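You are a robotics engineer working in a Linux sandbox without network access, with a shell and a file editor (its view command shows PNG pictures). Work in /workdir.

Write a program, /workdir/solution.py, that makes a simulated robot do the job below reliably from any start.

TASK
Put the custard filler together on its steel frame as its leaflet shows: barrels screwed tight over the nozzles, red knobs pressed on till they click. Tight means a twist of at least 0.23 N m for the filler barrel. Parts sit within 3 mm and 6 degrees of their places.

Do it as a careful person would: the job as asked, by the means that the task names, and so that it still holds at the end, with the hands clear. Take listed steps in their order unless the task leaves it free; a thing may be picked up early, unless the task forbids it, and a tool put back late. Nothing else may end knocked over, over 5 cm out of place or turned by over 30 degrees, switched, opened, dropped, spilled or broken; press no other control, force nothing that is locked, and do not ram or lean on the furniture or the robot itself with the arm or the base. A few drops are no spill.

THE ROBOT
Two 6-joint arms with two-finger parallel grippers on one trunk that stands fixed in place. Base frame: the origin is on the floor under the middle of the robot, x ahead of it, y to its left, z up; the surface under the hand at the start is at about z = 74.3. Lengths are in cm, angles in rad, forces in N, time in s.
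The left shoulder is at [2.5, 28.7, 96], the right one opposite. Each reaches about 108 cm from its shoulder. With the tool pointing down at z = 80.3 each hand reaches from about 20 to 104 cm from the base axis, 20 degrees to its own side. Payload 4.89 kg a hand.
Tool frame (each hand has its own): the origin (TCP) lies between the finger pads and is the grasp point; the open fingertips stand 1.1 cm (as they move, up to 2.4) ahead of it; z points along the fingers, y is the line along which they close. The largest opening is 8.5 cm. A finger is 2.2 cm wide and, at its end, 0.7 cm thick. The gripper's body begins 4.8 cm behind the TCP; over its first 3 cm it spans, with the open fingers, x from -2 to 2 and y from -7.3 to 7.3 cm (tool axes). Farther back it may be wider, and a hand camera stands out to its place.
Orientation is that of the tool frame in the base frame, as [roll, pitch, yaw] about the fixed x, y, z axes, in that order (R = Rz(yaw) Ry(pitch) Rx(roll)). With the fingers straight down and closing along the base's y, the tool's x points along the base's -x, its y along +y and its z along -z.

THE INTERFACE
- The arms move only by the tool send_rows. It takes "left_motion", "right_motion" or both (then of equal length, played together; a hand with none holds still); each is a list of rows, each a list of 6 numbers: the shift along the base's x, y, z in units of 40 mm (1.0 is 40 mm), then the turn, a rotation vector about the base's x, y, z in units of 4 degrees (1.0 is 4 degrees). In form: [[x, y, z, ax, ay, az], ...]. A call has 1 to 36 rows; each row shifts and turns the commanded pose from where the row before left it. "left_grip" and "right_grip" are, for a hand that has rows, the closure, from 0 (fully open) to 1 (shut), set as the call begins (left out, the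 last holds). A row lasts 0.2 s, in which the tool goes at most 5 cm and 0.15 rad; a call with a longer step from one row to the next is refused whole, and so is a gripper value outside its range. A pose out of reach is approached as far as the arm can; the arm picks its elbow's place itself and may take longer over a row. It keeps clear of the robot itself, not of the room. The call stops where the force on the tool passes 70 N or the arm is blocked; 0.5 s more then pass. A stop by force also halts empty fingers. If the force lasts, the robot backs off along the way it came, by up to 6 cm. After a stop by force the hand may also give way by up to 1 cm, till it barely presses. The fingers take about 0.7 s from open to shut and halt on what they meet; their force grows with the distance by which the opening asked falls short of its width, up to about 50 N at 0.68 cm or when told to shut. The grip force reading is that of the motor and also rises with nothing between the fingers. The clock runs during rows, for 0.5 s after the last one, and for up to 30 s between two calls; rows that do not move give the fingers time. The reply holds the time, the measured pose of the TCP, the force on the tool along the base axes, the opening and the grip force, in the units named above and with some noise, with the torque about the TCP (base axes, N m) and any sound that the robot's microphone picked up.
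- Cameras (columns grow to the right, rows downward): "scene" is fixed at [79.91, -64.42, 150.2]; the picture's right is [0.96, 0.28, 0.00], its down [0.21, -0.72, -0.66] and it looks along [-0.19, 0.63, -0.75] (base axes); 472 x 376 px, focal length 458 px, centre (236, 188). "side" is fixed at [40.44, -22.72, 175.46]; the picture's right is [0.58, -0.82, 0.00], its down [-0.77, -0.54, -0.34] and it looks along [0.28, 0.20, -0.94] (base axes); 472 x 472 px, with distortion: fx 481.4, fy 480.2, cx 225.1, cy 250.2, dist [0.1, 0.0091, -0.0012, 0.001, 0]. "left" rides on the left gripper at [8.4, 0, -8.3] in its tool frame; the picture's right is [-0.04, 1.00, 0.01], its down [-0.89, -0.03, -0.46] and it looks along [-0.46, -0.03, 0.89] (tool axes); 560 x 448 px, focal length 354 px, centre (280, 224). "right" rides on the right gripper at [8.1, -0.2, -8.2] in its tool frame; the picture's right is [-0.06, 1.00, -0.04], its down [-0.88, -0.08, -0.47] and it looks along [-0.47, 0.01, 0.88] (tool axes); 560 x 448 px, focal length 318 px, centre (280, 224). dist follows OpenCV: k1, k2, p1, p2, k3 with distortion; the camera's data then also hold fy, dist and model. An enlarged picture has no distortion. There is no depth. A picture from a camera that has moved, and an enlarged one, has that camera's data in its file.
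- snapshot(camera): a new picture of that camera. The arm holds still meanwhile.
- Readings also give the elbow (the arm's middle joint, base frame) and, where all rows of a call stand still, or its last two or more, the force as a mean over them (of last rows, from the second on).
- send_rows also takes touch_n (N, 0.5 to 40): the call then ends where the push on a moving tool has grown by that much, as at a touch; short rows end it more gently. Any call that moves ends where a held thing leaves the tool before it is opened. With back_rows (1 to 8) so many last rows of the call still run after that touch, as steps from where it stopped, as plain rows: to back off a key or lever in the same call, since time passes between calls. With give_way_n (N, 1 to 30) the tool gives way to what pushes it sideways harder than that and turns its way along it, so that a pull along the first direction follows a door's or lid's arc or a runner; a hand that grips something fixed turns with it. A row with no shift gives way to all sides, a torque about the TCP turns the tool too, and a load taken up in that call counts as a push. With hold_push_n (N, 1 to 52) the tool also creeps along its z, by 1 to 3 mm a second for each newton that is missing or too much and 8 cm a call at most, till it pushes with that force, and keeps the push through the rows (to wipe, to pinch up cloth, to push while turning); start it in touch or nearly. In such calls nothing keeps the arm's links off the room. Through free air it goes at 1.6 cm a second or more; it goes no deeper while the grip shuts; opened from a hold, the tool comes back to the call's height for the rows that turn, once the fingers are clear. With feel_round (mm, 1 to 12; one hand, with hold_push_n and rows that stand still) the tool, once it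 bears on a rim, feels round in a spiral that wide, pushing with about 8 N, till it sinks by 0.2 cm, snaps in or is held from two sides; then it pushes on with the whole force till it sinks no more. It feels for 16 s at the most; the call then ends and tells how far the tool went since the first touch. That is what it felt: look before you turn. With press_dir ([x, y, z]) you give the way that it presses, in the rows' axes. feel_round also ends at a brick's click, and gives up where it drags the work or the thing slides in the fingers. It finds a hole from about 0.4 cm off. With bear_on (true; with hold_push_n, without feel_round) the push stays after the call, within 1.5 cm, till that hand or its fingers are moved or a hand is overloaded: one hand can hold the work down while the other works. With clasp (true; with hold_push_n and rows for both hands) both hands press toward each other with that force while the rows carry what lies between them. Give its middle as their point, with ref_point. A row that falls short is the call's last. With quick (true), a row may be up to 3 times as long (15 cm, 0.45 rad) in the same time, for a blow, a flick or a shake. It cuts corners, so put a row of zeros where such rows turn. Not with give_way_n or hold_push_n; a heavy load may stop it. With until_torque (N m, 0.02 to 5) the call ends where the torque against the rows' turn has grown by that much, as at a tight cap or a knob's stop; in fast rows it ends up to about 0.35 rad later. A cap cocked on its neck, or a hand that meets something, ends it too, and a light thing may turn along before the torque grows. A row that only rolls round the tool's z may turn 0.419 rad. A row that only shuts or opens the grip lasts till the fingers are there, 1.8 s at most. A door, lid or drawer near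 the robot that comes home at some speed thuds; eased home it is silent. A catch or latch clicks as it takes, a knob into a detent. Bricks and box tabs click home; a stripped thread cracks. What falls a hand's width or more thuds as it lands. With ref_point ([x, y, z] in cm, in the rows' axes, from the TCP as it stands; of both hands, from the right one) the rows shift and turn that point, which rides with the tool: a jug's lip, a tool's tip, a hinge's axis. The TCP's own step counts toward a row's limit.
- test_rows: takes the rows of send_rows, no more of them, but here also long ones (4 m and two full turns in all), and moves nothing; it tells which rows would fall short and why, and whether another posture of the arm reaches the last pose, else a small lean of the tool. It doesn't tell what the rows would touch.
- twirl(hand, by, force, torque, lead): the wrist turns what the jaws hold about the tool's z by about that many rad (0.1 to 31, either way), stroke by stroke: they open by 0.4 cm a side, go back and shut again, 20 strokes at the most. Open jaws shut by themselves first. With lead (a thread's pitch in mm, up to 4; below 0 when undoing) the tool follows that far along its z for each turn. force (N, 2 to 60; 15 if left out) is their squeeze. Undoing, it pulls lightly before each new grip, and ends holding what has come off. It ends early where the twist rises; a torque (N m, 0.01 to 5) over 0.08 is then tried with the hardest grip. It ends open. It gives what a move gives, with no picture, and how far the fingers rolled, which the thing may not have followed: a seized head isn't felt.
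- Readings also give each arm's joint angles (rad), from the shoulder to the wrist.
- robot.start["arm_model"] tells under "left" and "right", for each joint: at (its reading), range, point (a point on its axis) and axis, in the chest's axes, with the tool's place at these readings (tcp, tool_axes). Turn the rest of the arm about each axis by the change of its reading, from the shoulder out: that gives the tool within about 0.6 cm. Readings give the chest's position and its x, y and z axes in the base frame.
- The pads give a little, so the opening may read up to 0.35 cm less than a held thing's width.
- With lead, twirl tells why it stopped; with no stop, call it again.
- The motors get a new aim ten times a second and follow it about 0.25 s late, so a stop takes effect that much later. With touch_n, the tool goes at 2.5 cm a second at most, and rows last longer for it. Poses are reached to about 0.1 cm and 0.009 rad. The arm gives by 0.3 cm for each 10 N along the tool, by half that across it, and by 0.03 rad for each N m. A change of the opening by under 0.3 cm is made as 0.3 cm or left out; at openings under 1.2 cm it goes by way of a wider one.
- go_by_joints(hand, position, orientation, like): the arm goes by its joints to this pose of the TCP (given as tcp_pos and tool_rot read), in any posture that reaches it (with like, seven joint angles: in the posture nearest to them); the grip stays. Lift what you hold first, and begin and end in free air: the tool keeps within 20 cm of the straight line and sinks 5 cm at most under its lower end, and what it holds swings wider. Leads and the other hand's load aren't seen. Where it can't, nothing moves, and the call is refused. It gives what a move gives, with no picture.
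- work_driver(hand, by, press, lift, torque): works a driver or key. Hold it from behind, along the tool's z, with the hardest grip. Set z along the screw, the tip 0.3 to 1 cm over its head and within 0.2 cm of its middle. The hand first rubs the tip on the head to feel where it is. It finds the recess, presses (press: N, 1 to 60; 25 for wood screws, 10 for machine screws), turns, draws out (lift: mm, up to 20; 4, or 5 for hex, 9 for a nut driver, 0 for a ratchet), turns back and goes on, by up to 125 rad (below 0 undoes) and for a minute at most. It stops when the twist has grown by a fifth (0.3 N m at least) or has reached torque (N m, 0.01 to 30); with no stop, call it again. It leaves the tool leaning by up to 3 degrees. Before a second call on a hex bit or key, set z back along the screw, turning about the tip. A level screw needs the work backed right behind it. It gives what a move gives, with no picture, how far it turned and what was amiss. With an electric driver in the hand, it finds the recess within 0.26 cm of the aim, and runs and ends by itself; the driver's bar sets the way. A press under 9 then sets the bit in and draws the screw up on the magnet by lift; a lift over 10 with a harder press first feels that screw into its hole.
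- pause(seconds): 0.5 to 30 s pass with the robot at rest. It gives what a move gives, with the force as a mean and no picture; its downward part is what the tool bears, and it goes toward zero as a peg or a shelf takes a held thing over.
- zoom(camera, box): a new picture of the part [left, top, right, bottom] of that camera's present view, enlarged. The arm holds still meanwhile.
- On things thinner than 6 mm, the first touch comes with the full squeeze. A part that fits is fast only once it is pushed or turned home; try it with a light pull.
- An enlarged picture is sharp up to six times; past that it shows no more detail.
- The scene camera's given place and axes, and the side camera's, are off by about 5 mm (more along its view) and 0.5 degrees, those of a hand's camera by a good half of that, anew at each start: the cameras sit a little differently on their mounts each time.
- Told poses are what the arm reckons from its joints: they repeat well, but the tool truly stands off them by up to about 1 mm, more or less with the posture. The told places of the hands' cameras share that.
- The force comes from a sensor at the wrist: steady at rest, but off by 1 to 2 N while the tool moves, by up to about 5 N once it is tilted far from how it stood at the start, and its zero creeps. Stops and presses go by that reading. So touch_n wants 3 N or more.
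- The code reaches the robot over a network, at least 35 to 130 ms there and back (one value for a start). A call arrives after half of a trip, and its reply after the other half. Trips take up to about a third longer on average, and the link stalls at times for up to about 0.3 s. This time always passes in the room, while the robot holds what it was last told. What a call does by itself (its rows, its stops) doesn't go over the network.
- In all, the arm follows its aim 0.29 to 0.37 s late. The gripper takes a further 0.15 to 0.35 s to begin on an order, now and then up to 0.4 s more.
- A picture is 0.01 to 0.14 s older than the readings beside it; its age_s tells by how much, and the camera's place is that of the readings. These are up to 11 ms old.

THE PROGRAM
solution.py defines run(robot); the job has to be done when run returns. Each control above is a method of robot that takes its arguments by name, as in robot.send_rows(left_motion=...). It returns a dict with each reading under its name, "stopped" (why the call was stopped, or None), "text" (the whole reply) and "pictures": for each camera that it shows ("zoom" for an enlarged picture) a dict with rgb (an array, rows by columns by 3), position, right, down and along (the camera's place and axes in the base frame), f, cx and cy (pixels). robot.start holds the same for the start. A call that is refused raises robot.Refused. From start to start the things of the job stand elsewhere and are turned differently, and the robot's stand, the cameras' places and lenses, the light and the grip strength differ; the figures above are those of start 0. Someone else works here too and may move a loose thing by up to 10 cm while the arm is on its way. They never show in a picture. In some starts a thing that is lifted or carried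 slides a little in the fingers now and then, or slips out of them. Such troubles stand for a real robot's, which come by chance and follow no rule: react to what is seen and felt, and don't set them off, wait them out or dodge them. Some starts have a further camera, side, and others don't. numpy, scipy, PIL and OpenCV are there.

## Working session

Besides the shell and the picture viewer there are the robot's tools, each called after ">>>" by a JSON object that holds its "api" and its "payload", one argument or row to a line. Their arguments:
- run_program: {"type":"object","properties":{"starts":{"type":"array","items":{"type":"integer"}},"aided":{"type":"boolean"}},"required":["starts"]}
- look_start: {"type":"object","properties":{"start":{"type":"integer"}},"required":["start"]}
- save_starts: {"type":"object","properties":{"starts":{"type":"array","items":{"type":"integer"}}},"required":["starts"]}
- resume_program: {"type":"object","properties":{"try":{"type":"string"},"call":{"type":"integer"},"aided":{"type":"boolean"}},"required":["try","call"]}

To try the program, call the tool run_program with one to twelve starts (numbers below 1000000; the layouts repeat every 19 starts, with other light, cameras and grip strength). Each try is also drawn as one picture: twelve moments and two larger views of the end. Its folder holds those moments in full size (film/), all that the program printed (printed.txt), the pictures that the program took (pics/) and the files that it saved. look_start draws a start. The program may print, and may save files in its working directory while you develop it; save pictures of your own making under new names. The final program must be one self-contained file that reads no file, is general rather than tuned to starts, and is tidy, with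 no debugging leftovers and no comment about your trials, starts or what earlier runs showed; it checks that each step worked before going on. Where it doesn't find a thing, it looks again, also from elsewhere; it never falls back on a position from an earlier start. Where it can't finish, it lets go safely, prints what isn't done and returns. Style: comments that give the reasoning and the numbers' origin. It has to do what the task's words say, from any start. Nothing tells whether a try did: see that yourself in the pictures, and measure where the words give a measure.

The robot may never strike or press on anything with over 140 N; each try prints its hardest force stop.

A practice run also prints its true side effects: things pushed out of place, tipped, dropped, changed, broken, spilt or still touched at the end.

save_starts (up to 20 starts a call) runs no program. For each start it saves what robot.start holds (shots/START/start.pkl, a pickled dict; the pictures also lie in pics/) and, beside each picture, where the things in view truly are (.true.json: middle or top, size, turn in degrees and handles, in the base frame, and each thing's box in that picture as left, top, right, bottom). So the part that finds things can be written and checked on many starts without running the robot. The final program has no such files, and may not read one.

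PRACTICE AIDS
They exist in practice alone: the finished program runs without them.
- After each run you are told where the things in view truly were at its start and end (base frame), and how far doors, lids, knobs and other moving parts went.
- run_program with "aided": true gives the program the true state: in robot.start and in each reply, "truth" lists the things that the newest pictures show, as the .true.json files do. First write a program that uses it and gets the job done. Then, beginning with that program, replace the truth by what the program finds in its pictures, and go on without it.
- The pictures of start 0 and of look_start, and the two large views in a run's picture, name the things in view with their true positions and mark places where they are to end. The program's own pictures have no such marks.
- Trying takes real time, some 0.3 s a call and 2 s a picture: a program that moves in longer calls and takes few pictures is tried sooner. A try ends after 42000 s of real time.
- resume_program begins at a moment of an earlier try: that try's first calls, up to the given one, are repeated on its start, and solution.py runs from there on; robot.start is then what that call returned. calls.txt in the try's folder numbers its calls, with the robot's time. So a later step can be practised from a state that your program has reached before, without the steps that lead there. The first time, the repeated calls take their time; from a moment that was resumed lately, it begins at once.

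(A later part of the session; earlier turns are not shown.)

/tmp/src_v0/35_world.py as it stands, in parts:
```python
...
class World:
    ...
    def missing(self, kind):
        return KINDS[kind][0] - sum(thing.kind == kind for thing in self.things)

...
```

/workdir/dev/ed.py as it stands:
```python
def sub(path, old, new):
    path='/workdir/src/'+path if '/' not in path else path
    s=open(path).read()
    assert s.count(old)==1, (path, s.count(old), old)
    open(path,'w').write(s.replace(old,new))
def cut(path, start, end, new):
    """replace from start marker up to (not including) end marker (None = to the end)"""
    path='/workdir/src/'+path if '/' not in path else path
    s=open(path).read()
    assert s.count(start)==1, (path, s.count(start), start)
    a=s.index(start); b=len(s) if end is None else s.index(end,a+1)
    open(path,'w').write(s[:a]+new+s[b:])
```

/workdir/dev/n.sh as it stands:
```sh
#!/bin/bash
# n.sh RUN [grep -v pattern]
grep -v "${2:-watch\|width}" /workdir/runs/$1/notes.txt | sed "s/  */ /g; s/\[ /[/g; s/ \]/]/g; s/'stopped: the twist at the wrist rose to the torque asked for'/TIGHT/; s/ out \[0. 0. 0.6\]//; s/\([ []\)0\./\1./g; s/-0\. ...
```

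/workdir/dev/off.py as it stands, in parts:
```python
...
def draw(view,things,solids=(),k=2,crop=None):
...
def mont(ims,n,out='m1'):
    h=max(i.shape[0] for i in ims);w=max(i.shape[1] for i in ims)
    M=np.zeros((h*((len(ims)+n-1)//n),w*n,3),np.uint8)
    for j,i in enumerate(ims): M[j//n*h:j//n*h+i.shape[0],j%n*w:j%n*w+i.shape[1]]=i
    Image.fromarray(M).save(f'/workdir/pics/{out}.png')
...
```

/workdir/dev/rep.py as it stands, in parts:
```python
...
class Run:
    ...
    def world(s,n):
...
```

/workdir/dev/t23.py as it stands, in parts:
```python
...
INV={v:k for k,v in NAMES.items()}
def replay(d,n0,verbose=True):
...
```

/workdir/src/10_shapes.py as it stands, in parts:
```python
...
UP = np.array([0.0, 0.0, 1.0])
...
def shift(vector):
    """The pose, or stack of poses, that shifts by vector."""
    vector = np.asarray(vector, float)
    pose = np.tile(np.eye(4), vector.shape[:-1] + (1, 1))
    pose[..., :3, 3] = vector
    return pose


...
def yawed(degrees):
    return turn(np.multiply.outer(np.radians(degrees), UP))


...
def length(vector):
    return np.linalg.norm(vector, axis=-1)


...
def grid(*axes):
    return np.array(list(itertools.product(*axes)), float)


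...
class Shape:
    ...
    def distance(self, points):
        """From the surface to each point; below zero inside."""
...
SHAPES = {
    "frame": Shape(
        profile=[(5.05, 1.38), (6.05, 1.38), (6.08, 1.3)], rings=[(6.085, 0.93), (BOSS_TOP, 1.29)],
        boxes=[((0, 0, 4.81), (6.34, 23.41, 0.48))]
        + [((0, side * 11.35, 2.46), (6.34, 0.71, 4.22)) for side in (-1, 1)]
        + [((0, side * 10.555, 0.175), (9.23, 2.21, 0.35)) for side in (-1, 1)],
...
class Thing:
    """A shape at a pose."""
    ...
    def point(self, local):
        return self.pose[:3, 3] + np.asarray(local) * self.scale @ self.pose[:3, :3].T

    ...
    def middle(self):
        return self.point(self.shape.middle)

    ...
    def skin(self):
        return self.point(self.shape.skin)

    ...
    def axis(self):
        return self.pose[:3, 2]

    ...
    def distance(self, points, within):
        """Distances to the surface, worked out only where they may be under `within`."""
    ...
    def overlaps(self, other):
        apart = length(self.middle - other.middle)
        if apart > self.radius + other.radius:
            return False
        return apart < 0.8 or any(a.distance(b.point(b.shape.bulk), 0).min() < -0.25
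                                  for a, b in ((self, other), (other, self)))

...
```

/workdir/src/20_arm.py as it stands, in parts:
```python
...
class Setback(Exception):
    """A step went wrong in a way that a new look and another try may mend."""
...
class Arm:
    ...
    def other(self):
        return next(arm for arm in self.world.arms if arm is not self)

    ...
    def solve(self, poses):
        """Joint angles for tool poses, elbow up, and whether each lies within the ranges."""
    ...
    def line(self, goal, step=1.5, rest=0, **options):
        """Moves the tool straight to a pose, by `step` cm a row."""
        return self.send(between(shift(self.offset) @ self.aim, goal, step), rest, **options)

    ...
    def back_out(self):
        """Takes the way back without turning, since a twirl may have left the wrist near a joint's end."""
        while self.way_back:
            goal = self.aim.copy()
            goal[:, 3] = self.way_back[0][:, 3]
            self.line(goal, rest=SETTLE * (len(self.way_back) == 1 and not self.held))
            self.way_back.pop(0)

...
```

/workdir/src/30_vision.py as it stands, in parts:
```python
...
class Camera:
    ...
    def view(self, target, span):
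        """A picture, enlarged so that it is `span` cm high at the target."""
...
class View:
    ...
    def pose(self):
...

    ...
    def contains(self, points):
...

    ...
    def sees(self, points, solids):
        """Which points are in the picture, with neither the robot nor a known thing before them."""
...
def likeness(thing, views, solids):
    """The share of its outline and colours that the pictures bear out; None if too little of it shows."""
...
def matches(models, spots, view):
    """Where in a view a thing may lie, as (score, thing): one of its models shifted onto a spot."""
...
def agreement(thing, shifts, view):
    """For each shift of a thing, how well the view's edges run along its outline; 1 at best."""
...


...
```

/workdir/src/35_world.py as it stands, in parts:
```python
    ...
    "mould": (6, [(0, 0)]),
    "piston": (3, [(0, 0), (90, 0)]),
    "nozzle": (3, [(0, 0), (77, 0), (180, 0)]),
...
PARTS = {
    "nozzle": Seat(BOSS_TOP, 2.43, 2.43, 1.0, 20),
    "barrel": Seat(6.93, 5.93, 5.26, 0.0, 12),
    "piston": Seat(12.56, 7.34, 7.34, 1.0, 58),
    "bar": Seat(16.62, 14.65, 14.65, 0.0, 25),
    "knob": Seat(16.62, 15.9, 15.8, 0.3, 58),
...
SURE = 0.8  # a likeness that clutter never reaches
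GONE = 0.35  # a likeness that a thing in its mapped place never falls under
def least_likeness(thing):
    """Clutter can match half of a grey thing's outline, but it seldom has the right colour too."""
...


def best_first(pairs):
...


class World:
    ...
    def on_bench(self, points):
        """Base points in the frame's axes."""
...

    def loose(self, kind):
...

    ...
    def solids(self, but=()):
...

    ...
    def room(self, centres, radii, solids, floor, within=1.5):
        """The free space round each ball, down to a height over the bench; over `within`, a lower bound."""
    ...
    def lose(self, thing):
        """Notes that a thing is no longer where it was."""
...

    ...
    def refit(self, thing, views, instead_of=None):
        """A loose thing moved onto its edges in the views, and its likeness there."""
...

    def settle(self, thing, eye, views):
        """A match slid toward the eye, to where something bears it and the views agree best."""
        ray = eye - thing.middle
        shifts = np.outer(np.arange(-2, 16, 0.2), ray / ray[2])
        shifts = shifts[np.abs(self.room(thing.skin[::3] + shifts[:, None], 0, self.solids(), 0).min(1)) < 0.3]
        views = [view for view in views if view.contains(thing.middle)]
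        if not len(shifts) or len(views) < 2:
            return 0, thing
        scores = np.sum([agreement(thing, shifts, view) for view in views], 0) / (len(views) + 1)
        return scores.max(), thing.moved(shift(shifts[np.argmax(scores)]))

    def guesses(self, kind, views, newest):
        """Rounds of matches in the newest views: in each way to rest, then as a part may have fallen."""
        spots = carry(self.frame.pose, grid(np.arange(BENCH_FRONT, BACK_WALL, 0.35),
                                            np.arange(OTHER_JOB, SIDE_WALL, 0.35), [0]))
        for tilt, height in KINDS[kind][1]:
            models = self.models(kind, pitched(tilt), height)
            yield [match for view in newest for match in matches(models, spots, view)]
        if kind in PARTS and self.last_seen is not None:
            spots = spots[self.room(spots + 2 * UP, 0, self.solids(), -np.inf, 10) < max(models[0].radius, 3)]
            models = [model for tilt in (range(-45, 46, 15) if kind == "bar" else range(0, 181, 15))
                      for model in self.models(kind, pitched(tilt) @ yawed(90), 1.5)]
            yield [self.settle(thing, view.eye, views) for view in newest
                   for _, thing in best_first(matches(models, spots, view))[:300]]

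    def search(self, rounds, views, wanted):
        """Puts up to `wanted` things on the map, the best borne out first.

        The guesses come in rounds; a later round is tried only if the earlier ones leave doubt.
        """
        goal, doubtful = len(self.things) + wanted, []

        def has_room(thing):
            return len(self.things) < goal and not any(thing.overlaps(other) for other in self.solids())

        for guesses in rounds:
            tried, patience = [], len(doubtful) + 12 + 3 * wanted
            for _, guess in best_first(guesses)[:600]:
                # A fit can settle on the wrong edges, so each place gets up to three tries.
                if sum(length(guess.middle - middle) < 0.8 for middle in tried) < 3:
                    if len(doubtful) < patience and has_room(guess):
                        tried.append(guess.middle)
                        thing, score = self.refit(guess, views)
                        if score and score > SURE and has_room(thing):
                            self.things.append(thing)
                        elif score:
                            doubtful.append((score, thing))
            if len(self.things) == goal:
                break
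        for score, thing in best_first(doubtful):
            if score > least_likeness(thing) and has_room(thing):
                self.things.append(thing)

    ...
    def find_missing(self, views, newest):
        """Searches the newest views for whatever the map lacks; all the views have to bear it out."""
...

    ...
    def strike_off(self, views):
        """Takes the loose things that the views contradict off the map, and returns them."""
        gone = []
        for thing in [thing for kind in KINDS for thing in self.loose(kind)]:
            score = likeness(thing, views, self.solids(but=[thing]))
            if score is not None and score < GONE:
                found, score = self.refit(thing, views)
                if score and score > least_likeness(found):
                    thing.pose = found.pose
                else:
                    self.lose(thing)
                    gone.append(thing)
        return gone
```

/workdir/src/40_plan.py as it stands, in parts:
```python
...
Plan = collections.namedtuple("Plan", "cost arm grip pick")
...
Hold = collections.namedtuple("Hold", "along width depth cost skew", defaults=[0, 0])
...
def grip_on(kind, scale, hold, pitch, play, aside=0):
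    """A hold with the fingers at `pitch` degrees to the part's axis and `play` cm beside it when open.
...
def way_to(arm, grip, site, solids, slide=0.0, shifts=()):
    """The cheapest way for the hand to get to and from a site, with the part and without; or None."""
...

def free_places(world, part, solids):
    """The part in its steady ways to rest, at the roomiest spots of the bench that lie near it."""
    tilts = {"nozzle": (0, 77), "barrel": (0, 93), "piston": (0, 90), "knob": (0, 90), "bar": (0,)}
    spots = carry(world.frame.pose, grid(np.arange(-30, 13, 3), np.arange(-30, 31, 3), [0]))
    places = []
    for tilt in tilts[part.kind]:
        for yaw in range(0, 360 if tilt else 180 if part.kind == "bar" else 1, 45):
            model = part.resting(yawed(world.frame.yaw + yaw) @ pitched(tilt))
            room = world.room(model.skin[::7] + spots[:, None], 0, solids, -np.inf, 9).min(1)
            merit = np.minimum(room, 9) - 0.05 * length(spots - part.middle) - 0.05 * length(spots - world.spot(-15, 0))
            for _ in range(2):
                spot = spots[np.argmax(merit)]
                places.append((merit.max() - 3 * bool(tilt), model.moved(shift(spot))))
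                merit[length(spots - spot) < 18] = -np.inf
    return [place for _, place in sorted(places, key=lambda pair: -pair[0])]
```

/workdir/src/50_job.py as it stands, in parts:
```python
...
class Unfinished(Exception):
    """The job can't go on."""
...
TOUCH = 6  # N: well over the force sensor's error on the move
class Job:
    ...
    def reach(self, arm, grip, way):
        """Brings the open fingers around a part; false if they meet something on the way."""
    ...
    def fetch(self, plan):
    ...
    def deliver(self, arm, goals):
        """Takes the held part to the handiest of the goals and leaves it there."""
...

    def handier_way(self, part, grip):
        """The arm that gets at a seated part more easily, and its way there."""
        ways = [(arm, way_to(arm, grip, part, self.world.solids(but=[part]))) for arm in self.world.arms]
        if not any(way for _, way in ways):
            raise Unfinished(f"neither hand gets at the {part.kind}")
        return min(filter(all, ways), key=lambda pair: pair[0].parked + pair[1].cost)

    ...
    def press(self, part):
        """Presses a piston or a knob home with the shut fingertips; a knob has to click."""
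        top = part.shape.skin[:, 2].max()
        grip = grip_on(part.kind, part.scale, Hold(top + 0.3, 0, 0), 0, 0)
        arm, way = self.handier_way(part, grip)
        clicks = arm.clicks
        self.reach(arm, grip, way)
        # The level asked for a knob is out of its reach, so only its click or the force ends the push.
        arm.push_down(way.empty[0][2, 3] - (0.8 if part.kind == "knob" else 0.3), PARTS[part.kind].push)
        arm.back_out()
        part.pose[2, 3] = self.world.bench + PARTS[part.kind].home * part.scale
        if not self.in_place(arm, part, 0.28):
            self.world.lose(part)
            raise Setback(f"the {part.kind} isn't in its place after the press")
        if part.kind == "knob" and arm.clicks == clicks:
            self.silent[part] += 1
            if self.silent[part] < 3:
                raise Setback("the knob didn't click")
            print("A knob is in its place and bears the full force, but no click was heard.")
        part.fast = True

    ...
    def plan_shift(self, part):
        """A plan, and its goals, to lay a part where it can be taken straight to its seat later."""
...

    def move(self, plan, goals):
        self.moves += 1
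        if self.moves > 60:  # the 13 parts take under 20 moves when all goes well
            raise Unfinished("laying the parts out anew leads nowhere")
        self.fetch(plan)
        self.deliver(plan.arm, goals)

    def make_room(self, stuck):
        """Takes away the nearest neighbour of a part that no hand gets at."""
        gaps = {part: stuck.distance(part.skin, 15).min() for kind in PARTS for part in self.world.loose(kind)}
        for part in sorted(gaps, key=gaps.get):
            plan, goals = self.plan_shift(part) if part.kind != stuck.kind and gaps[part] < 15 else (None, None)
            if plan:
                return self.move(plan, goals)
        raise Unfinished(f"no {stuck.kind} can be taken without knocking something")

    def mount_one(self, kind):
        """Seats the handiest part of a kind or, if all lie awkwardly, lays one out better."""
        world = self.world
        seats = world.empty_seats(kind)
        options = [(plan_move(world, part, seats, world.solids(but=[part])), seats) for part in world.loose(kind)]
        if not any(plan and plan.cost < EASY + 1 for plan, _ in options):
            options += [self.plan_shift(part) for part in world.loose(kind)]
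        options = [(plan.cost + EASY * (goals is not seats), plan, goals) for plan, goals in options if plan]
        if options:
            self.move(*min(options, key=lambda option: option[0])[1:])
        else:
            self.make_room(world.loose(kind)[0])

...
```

View /workdir/pics/m1.png

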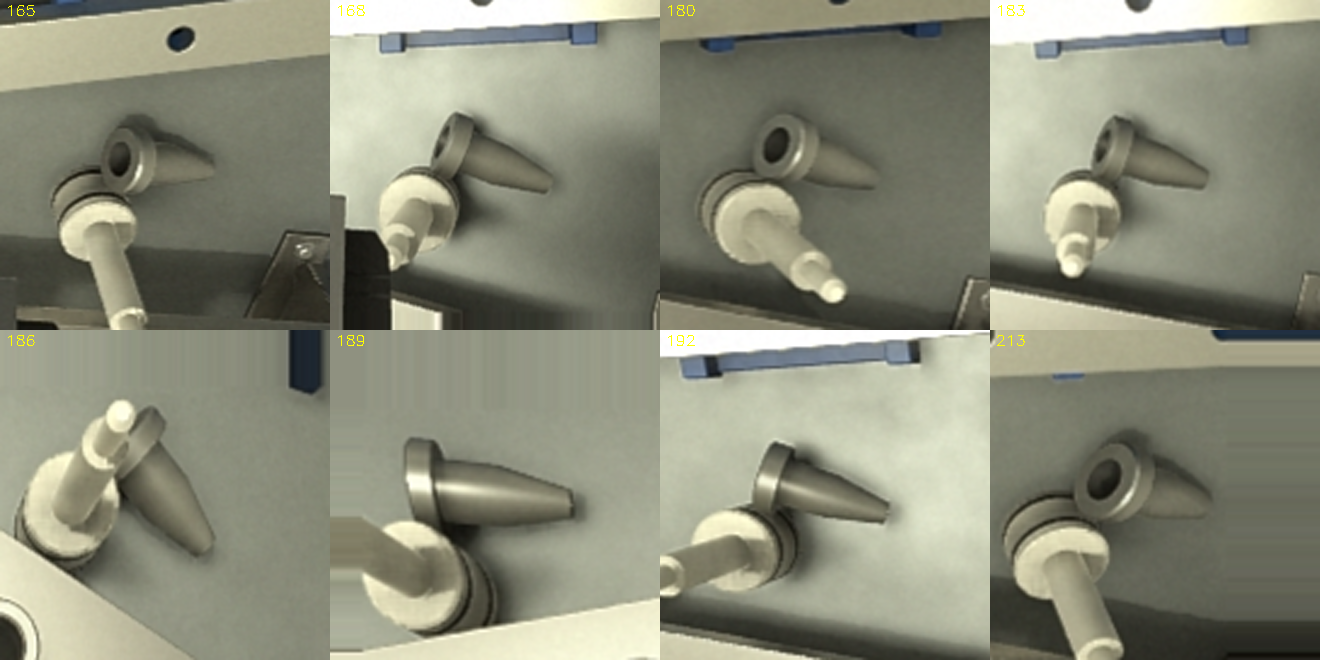

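```bash
cd /workdir/dev && cat > /tmp/e14.py <<'EOF'
from ed import *
cut('35_world.py','''            if score is not None and score < GONE:''',None,'''            if score is not None and score < SURE:  # it may have been nudged
                found, better = self.refit(thing, views)
                if better and better > max(score + 0.15, least_likeness(found)):
                    thing.pose = found.pose
                elif score < GONE:
                    self.lose(thing)
                    gone.append(thing)
        return gone
''')
sub('35_world.py','"piston": (3, [(0, 0), (90, 0)]),','"piston": (3, [(0, 0), (90, 0), (100, 0)]),')
sub('35_world.py','''        shifts = shifts[np.abs(self.room(thing.skin[::3] + shifts[:, None], 0, self.solids(), 0).min(1)) < 0.3]
''','''        # On top of its like, it would only be that one seen twice.
        bearers = [other for other in self.solids() if other.kind != thing.kind]
        shifts = shifts[np.abs(self.room(thing.skin[::3] + shifts[:, None], 0, bearers, 0).min(1)) < 0.3]
''')
sub('50_job.py','''        raise Unfinished(f"no {stuck.kind} can be taken without knocking something")''','''        self.world.lose(stuck)  # a closer look may show that it lies otherwise, or isn't one at all
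        raise Setback(f"no {stuck.kind} can be taken without knocking something")''')
EOF
cat > t27.py <<'EOF'
from t23 import *
R=Run('019_start306'); w=R.world(165); vs=[R.view(n,w) for n in(165,168)]
p=min(w.loose('piston'),key=lambda t:length(t.middle-[59,29,78])); print(p.middle,likeness(p,vs,w.solids(but=[p])))
w.things.remove(p); w.missing['rest']=0; w.find_missing(vs,vs); n=w.things[-1]; print(n.kind,n.middle,'overlaps stale piston',n.overlaps(p))
EOF
python t27.py; PYTHONPATH=. python /tmp/e14.py; cat > t28.py <<'EOF'
from t23 import *
for a in sys.argv[1:]:
    d,n=a.split(':'); replay(d,int(n),False)
EOF
(python t28.py 019_start306:160 019_start302:113 019_start302:205 019_start302:629 019_start301:448 > /tmp/a.txt & python t28.py 019_start304:951 019_start305:814 019_start308:624 019_start310:176 019_start310:294 019_start304:185 > /tmp/b.txt; wait; cat /tmp/a.txt /tmp/b.txt)
```

```text
[59.24 29.41 78.67] 0.4642857142857143
nozzle [57.02 31.93 74.78] overlaps stale piston True
019_start306 160 views 2 found nozzle [57.02 31.93 74.78] 77 err (array([-0.08,  0.03,  0.08]), 77) 0.78
019_start306 160 missing {'rest': 1} 9 s
019_start302 113 views 2 found nozzle [70.07 14.76 75.77] 77 err (array([-0.03,  0.06,  0.07]), 77) 0.82
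019_start302 113 missing {'rest': 1, 'knob': 1} 5 s
019_start302 205 views 2 found nozzle [74.54  6.55 75.77] 77 err (array([0.04, 0.05, 0.07]), 77) 0.85
019_start302 205 views 2 found knob [77.97 13.62 78.57] 85 err (array([-0.13,  0.92,  2.77]), 0) 0.75
019_start302 205 missing {'rest': 1} 5 s
019_start302 629 views 2 found knob [78.16 29.99 77.86] 128 err (array([-1.54, -0.61,  2.06]), 0) 0.69
019_start302 629 missing {'rest': 1} 4 s
019_start301 448 views 2 found piston [83.74  5.43 74.89] 100 err (array([ 0.04, -0.07,  0.09]), 100) 0.68
019_start301 448 missing {} 25 s
019_start304 951 views 2 found knob [ 76.32 -26.43  77.18] 30 err (array([-0.28,  2.27,  1.88]), 0) 0.81
019_start304 951 missing {} 6 s
019_start305 814 missing {'knob': 1} 2 s
019_start308 624 views 2 found knob [65.44 32.53 76.12] 46 err (array([-1.76, -0.87,  1.92]), 90) 0.83
019_start308 624 missing {} 3 s
019_start310 176 views 2 found nozzle [84.   31.76 74.09] 77 err (array([0.5 , 0.16, 0.09]), 77) 0.67
019_start310 176 missing {} 7 s
019_start310 294 views 2 found nozzle [49.53 -4.13 74.09] 77 err (array([0.23, 0.57, 0.09]), 77) 0.71
019_start310 294 missing {} 10 s
019_start304 185 views 12 found nozzle [73.34 -5.41 82.72] 178 err (array([-0.16, -0.11,  3.62]), 0) 0.65
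019_start304 185 missing {} 40 s
```

```bash
cd /workdir/dev && cat > t29.py <<'EOF'
from t23 import *
ims=[]
for a in sys.argv[1:]:
    d,n=a.split(':'); w=replay(d,int(n),False); R=Run(d); t=w.things[-1]
    for m in [m for m in R.meta if m['n']>int(n)][:2]:
        v=R.view(m['n'],w); im=cv2.resize(draw(v,[t],w.solids(),k=3,crop=11),(330,330)); cv2.putText(im,a[9:],(5,15),0,.5,(255,255,0)); ims.append(im)
        print('   ',[(x['centre'],x['tilt']) for x in m['truth'] if x['name']==INV[t.kind]])
mont(ims,4)
EOF
python t29.py 019_start302:205 019_start302:629 019_start304:951 019_start308:624 019_start310:176 019_start310:294| grep -v missing
```

```text
019_start302 205 views 2 found nozzle [74.54  6.55 75.77] 77 err (array([0.04, 0.05, 0.07]), 77) 0.85
019_start302 205 views 2 found knob [77.97 13.62 78.57] 85 err (array([-0.13,  0.92,  2.77]), 0) 0.75
    [([87.2, 19.2, 75.8], 0), ([78.1, 12.7, 75.8], 0), ([79.7, 30.6, 75.8], 0)]
    [([87.2, 19.2, 75.8], 0), ([78.1, 12.7, 75.8], 0), ([79.7, 30.6, 75.8], 0)]
019_start302 629 views 2 found knob [78.16 29.99 77.86] 128 err (array([-1.54, -0.61,  2.06]), 0) 0.69
    [([87.2, 19.2, 75.8], 0), ([78.1, 12.7, 75.8], 0), ([79.7, 30.6, 75.8], 0)]
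    [([87.2, 19.2, 75.8], 0), ([78.1, 12.7, 75.8], 0), ([79.7, 30.6, 75.8], 0)]
019_start304 951 views 2 found knob [ 76.32 -26.43  77.18] 30 err (array([-0.28,  2.27,  1.88]), 0) 0.81
    [([48.9, 0.4, 1.4], 90), ([76.6, -28.7, 75.3], 0), ([75.2, 1.5, 91.2], 0)]
    [([48.9, 0.4, 1.4], 90), ([76.6, -28.7, 75.3], 0), ([75.2, 1.5, 91.2], 0)]
019_start308 624 views 2 found knob [65.44 32.53 76.12] 46 err (array([-1.76, -0.87,  1.92]), 90) 0.83
    [([67.2, 33.4, 74.2], 90), ([69.2, 35.0, 90.1], 0), ([68.2, 42.0, 90.1], 0)]
    [([67.2, 33.4, 74.2], 90), ([69.2, 35.0, 90.1], 0), ([68.2, 42.0, 90.1], 0)]
019_start310 176 views 2 found nozzle [84.   31.76 74.09] 77 err (array([0.5 , 0.16, 0.09]), 77) 0.67
    [([83.5, 31.6, 74.0], 77), ([80.3, -0.3, 74.0], 77), ([70.2, -11.0, 77.9], 0)]
    [([83.5, 31.6, 74.0], 77), ([80.3, -0.3, 74.0], 77), ([70.2, -11.0, 77.9], 0)]
019_start310 294 views 2 found nozzle [49.53 -4.13 74.09] 77 err (array([0.23, 0.57, 0.09]), 77) 0.71
    [([49.3, -4.7, 74.0], 77), ([71.9, -3.8, 77.9], 0), ([70.2, -11.0, 77.9], 0)]
    [([49.3, -4.7, 74.0], 77), ([71.9, -3.8, 77.9], 0), ([70.2, -11.0, 77.9], 0)]
```

View /workdir/pics/m1.png

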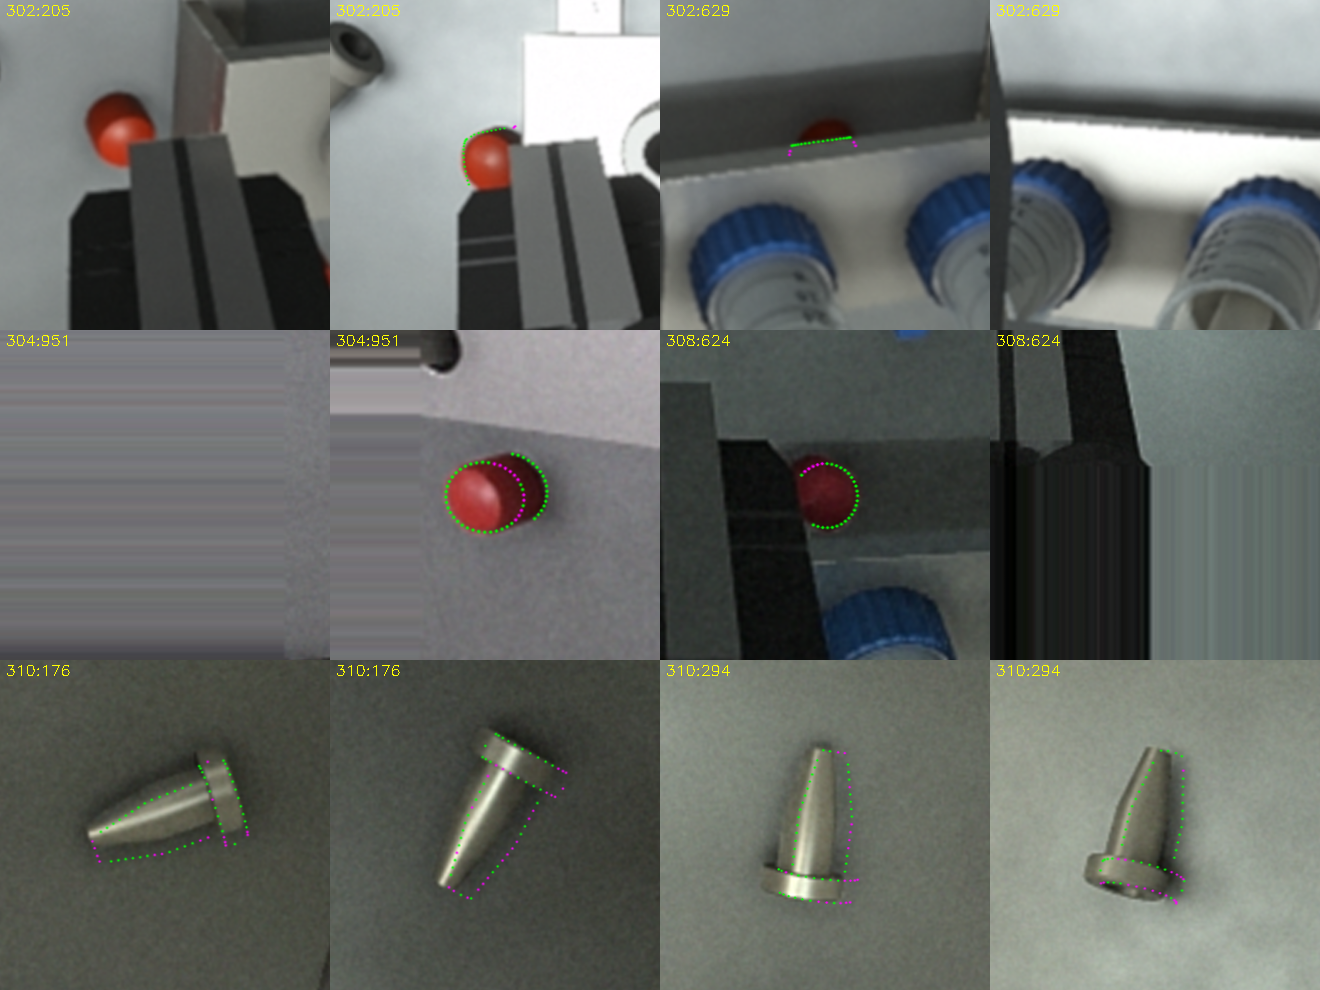

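```bash
cd /workdir/dev && cat > /tmp/e15.py <<'EOF'
from ed import *
cut('35_world.py','''    def settle(''','''    def guesses(''','''    def settled(self, things, eye, views):
        """Yields each match slid toward the eye, to where something bears it and several views agree."""
        solids = self.solids()
        for thing in things:
            ray = eye - thing.middle
            shifts = np.outer(np.arange(-2, 16, 0.2), ray / ray[2])
            shifts = shifts[np.abs(self.room(thing.skin[::3] + shifts[:, None], 0, solids, 0).min(1)) < 0.3]
            near = [view for view in views if view.contains(thing.middle)]
            if len(shifts) and near:
                scores = np.sum([agreement(thing, shifts, view) for view in near], 0) / (len(near) + 1)
                moved = thing.moved(shift(shifts[np.argmax(scores)]))
                if sum(view.sees(moved.skin[::9], solids).mean() > 0.5 for view in near) > 1:
                    yield scores.max(), moved

''')
cut('35_world.py','''            yield [self.settle(''','''    def search(''','''            found = [(view, [thing for _, thing in best_first(matches(models, spots, view))]) for view in newest]
            yield [match for view, things in found for match in self.settled(things[:300], view.eye, views)]

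''')
EOF
PYTHONPATH=. python /tmp/e15.py
(python t28.py 018_start209:89 019_start302:113 019_start302:205 019_start302:629  > /tmp/a.txt & python t28.py 019_start304:951 019_start305:814 019_start308:624 019_start304:185 > /tmp/b.txt; wait; cat /tmp/a.txt /tmp/b.txt); ./n.sh 019_start302 "watch\|width\|held\|lower\|in_place\|heard" 170 | sed "s/} [a-z].*/}/" | head -6
```

```text
018_start209 89 views 2 found nozzle [57.48 -8.48 76.47] 35 err (array([-0.02,  0.02, -0.03]), 34) 0.88
018_start209 89 missing {} 10 s
019_start302 113 views 2 found nozzle [70.07 14.76 75.77] 77 err (array([-0.03,  0.06,  0.07]), 77) 0.82
019_start302 113 missing {'rest': 1, 'knob': 1} 7 s
019_start302 205 views 2 found nozzle [74.54  6.55 75.77] 77 err (array([0.04, 0.05, 0.07]), 77) 0.85
019_start302 205 missing {'rest': 1, 'knob': 1} 6 s
019_start302 629 missing {'rest': 1, 'knob': 1} 5 s
019_start304 951 missing {'knob': 1} 6 s
019_start305 814 views 2 found knob [86.98 -8.16 76.93] 147 err (array([-1.12,  0.14,  1.53]), 0) 0.61
019_start305 814 missing {} 3 s
019_start308 624 views 2 found knob [67.24 33.16 74.25] 90 err (array([ 0.04, -0.24,  0.05]), 90) 0.74
019_start308 624 missing {} 2 s
019_start304 185 views 12 found nozzle [73.34 -5.41 82.72] 178 err (array([-0.16, -0.11,  3.62]), 0) 0.65
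019_start304 185 missing {} 55 s
77 108s SURVEY [79.03 26.82 74.81] -9.2 1.016 missing {}
77 108s FETCH knob [84.1 30.88 75.81] left cost 3.6 grip .6 pick 2.8 tilt 18 out [.59 -.1 .6]
90 158s DROP knob [-12.36 .55 15.42]
92 161s SETBACK the knob slipped out
92 161s LOOK_FOR nozzle {'knob': 1}
98 167s found [] missing {'rest': 1, 'knob': 1}
```

```bash
cd /workdir/dev && cat > /tmp/e16.py <<'EOF'
from ed import *
sub('35_world.py','''            shifts = shifts[np.abs(self.room(thing.skin[::3] + shifts[:, None], 0, solids, 0).min(1)) < 0.3]
''','''            skins, twins = thing.skin[::3] + shifts[:, None], [other for other in solids if other.kind == thing.kind]
            # Hard by its like, it would only be that one seen twice.
            shifts = shifts[(np.abs(self.room(skins, 0, solids, 0).min(1)) < 0.3)
                            & (self.room(skins, 0, twins, -np.inf).min(1) > 1)]
''')
sub('40_plan.py','''def free_places(''','''def fingertips_on(part, pitch):
    """The shut fingertips 3 mm over a standing part, as a grip."""
    return grip_on(part.kind, part.scale, Hold(part.shape.skin[:, 2].max() + 0.3, 0, 0), pitch, 0)


def plan_drag(world, part, solids):
    """How shut fingertips on top of a part can draw it 6 cm toward more room; or None."""
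    paths = np.arange(0, 6.1, 0.5)[:, None] * yawed(np.arange(0, 360, 10))[:, None, :3, 0]
    room = world.room(part.skin + paths[:, :, None], 0, solids, -np.inf, 6).min(-1)
    pull = paths[np.argmax(room[:, -1] + 20 * room.min(1)), -1]
    # The fingertips hold best on the highest point near the middle.
    points = part.middle + part.radius * grid(*[np.linspace(-0.6, 0.6, 19)] * 2, np.linspace(-0.6, 1, 70))
    points = points[part.distance(points, 0) < 0]
    merit = points[:, 2] - 0.15 * length((points - part.middle)[:, :2])
    for _ in range(8):
        top = points[np.argmax(merit)]
        merit[length((points - top)[:, :2]) < 0.2 * part.radius] = -np.inf
        # A knob stands in for that point, since the hand may turn freely about it.
        site = Thing("knob", shift(top - 2 * SHAPES["knob"].middle), 1.0)
        grips_there = [fingertips_on(site, pitch) for pitch in (0, 20, -20, 40, -40)]
        ways = [(arm, grip, way_to(arm, grip, site, solids, shifts=[pull])) for arm in world.arms for grip in grips_there]
        plans = [Plan(way.cost, arm, grip, way) for arm, grip, way in ways if way]
        if plans:
            return min(plans, key=lambda plan: plan.cost)
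    return None


def free_places(''')
sub('50_job.py','''        top = part.shape.skin[:, 2].max()
        grip = grip_on(part.kind, part.scale, Hold(top + 0.3, 0, 0), 0, 0)
''','''        grip = fingertips_on(part, 0)
''')
sub('50_job.py','''    def handier_way(''','''    def drag(self, part, plan):
        """Draws a part along the bench with the fingertips; where it ends up has to be seen."""
        arm, (start, end, above) = plan.arm, plan.pick.loaded
        if self.reach(arm, plan.grip, plan.pick._replace(site=part)):
            arm.line(shift(-0.8 * UP) @ arm.pose, 0.2, touch_n=TOUCH)
        self.world.lose(part)
        arm.way_back = [above]
        arm.line(end @ np.linalg.inv(start) @ arm.pose, 0.3, hold_push_n=TOUCH + 2, press_dir=[0, 0, -1])
        arm.back_out()

    def handier_way(''')
cut('50_job.py','''    def move(self''','''    def mount_one''','''    def move(self, plan, goals):
        self.moves += 1
        if self.moves > 60:  # the 13 parts take under 20 moves when all goes well
            raise Unfinished("laying the parts out anew leads nowhere")
        self.fetch(plan)
        self.deliver(plan.arm, goals)

    def make_room(self, stuck):
        """Takes away the nearest neighbour of a part that no grip gets at, or else drags it out."""
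        world = self.world
        gaps = {part: stuck.distance(part.skin, 10).min() for kind in PARTS for part in world.loose(kind)}
        for part in sorted(gaps, key=gaps.get):
            plan, goals = self.plan_shift(part) if part.kind != stuck.kind and gaps[part] < 10 else (None, None)
            if plan:
                self.move(plan, goals)
                return
        plan = plan_drag(world, stuck, world.solids(but=[stuck]))
        if plan is None:
            world.lose(stuck)  # a closer look may show that it lies otherwise, or isn't one at all
        else:
            self.drag(stuck, plan)
        raise Setback(f"a {stuck.kind} couldn't be gripped where it lay")

''')
EOF
PYTHONPATH=. python /tmp/e16.py; cat > t30.py <<'EOF'
from rep import *
for d,k in (('019_start301','bar'),('019_start303','barrel'),('019_start303','knob'),('019_start302','knob')):
    r=Run(d); w=r.world(r.meta[-1]['n']); t0=time.time()
    for a in w.arms: a.told=a.aim=a.parking; a.joints=a.solve(a.told)[0]; a.grip=None
    p=min(w.loose(k),key=lambda t:length(t.middle-w.frame.middle)); print(d,r.meta[-1]['n'],k,w.on_bench(p.middle),p.axis@w.frame.pose[:3,:3])
    plan=plan_drag(w,p,w.solids(but=[p]))
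    if plan: L=plan.pick.loaded; print('  ',plan.cost,plan.arm.name,w.on_bench(plan.pick.site.point([0,0,1.98])),w.on_bench(L[1][:3,3])-w.on_bench(L[0][:3,3]),L[0][:3,2],time.time()-t0)
EOF
python t30.py; python t28.py 019_start305:814; tail -3 ../runs/019_start301/calls.txt ../runs/019_start303/calls.txt 2>/dev/null | head; tail -n 3 ../runs/019_start301/calls.txt; tail -n 3 ../runs/019_start303/calls.txt
```

```text
019_start301 644 bar [-5.09 -0.54  0.59] [0. 0. 1.]
   0.2775706343571116 right [-5.09 -0.54  1.05] [-2.46 -5.47  0.  ] [ 0.3   0.17 -0.94] 0.26066064834594727
019_start303 572 barrel [3.84 4.04 2.14] [-0.05 -1.   -0.05]
   0.9219966512123261 left [4.5  7.1  4.45] [ 5.83 -1.41  0.  ] [-0.22 -0.26 -0.94] 0.2639169692993164
019_start303 572 knob [-16.13 -25.96   1.03] [0. 0. 1.]
   0.08192374778943043 right [-16.13 -25.96   2.03] [-1.69  5.76  0.  ] [ 0.  0. -1.] 0.3581383228302002
019_start302 741 knob [-1.36  2.98  3.05] [-0.78 -0.   -0.62]
019_start305 814 missing {'knob': 1} 2 s
644 1460.3 s zoom
645 1490.3 s test_rows
646 1494.8 s send_rows
572 1307.2 s zoom
573 1330.0 s test_rows
574 1334.0 s send_rows
```

>>> {"api": "save_starts", "payload": {
  "starts": [301,302,303]
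}}

```text
shots/301: start.pkl, pics/000_scene.true.json, pics/000_right.true.json, pics/000_left.true.json, pics/000_side.true.json
shots/302: start.pkl, pics/000_scene.true.json, pics/000_right.true.json, pics/000_left.true.json, pics/000_side.true.json
shots/303: start.pkl, pics/000_scene.true.json, pics/000_right.true.json, pics/000_left.true.json, pics/000_side.true.json
```

```bash
cd /workdir && cat dev/build.sh dev/chk.sh && wc -l src/*.py
```

```text
#!/bin/bash
# build.sh [extra files]: development build with hook
cd /workdir; cat src/*.py "$@" dev/hook.py > solution.py; python3 -c "import solution"
#!/bin/bash
# undefined names, long lines, and a replay of a whole run
cd /workdir && python - <<'PY'
import symtable,builtins,glob
src=open('/workdir/solution.py').read(); ns={}; exec(compile(src,'s','exec'),ns)
def walk(t):
    for s in t.get_symbols():
        if t.get_name()!='top' and s.is_global() and s.is_referenced() and s.get_name() not in ns and not hasattr(builtins,s.get_name()): print('undefined',t.get_name(),s.get_name())
    for c in t.get_children(): walk(c)
walk(symtable.symtable(src,'s','exec'))
for f in sorted(glob.glob('src/*.py')):
    for i,l in enumerate(open(f)):
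        if len(l)>121: print('long',f,i+1)
PY
cd dev; python mock.py ${1:-016_start212} 2>&1 | tail -8
  329 src/10_shapes.py
  343 src/20_arm.py
  349 src/30_vision.py
  246 src/35_world.py
  232 src/40_plan.py
  413 src/50_job.py
 1912 total
```

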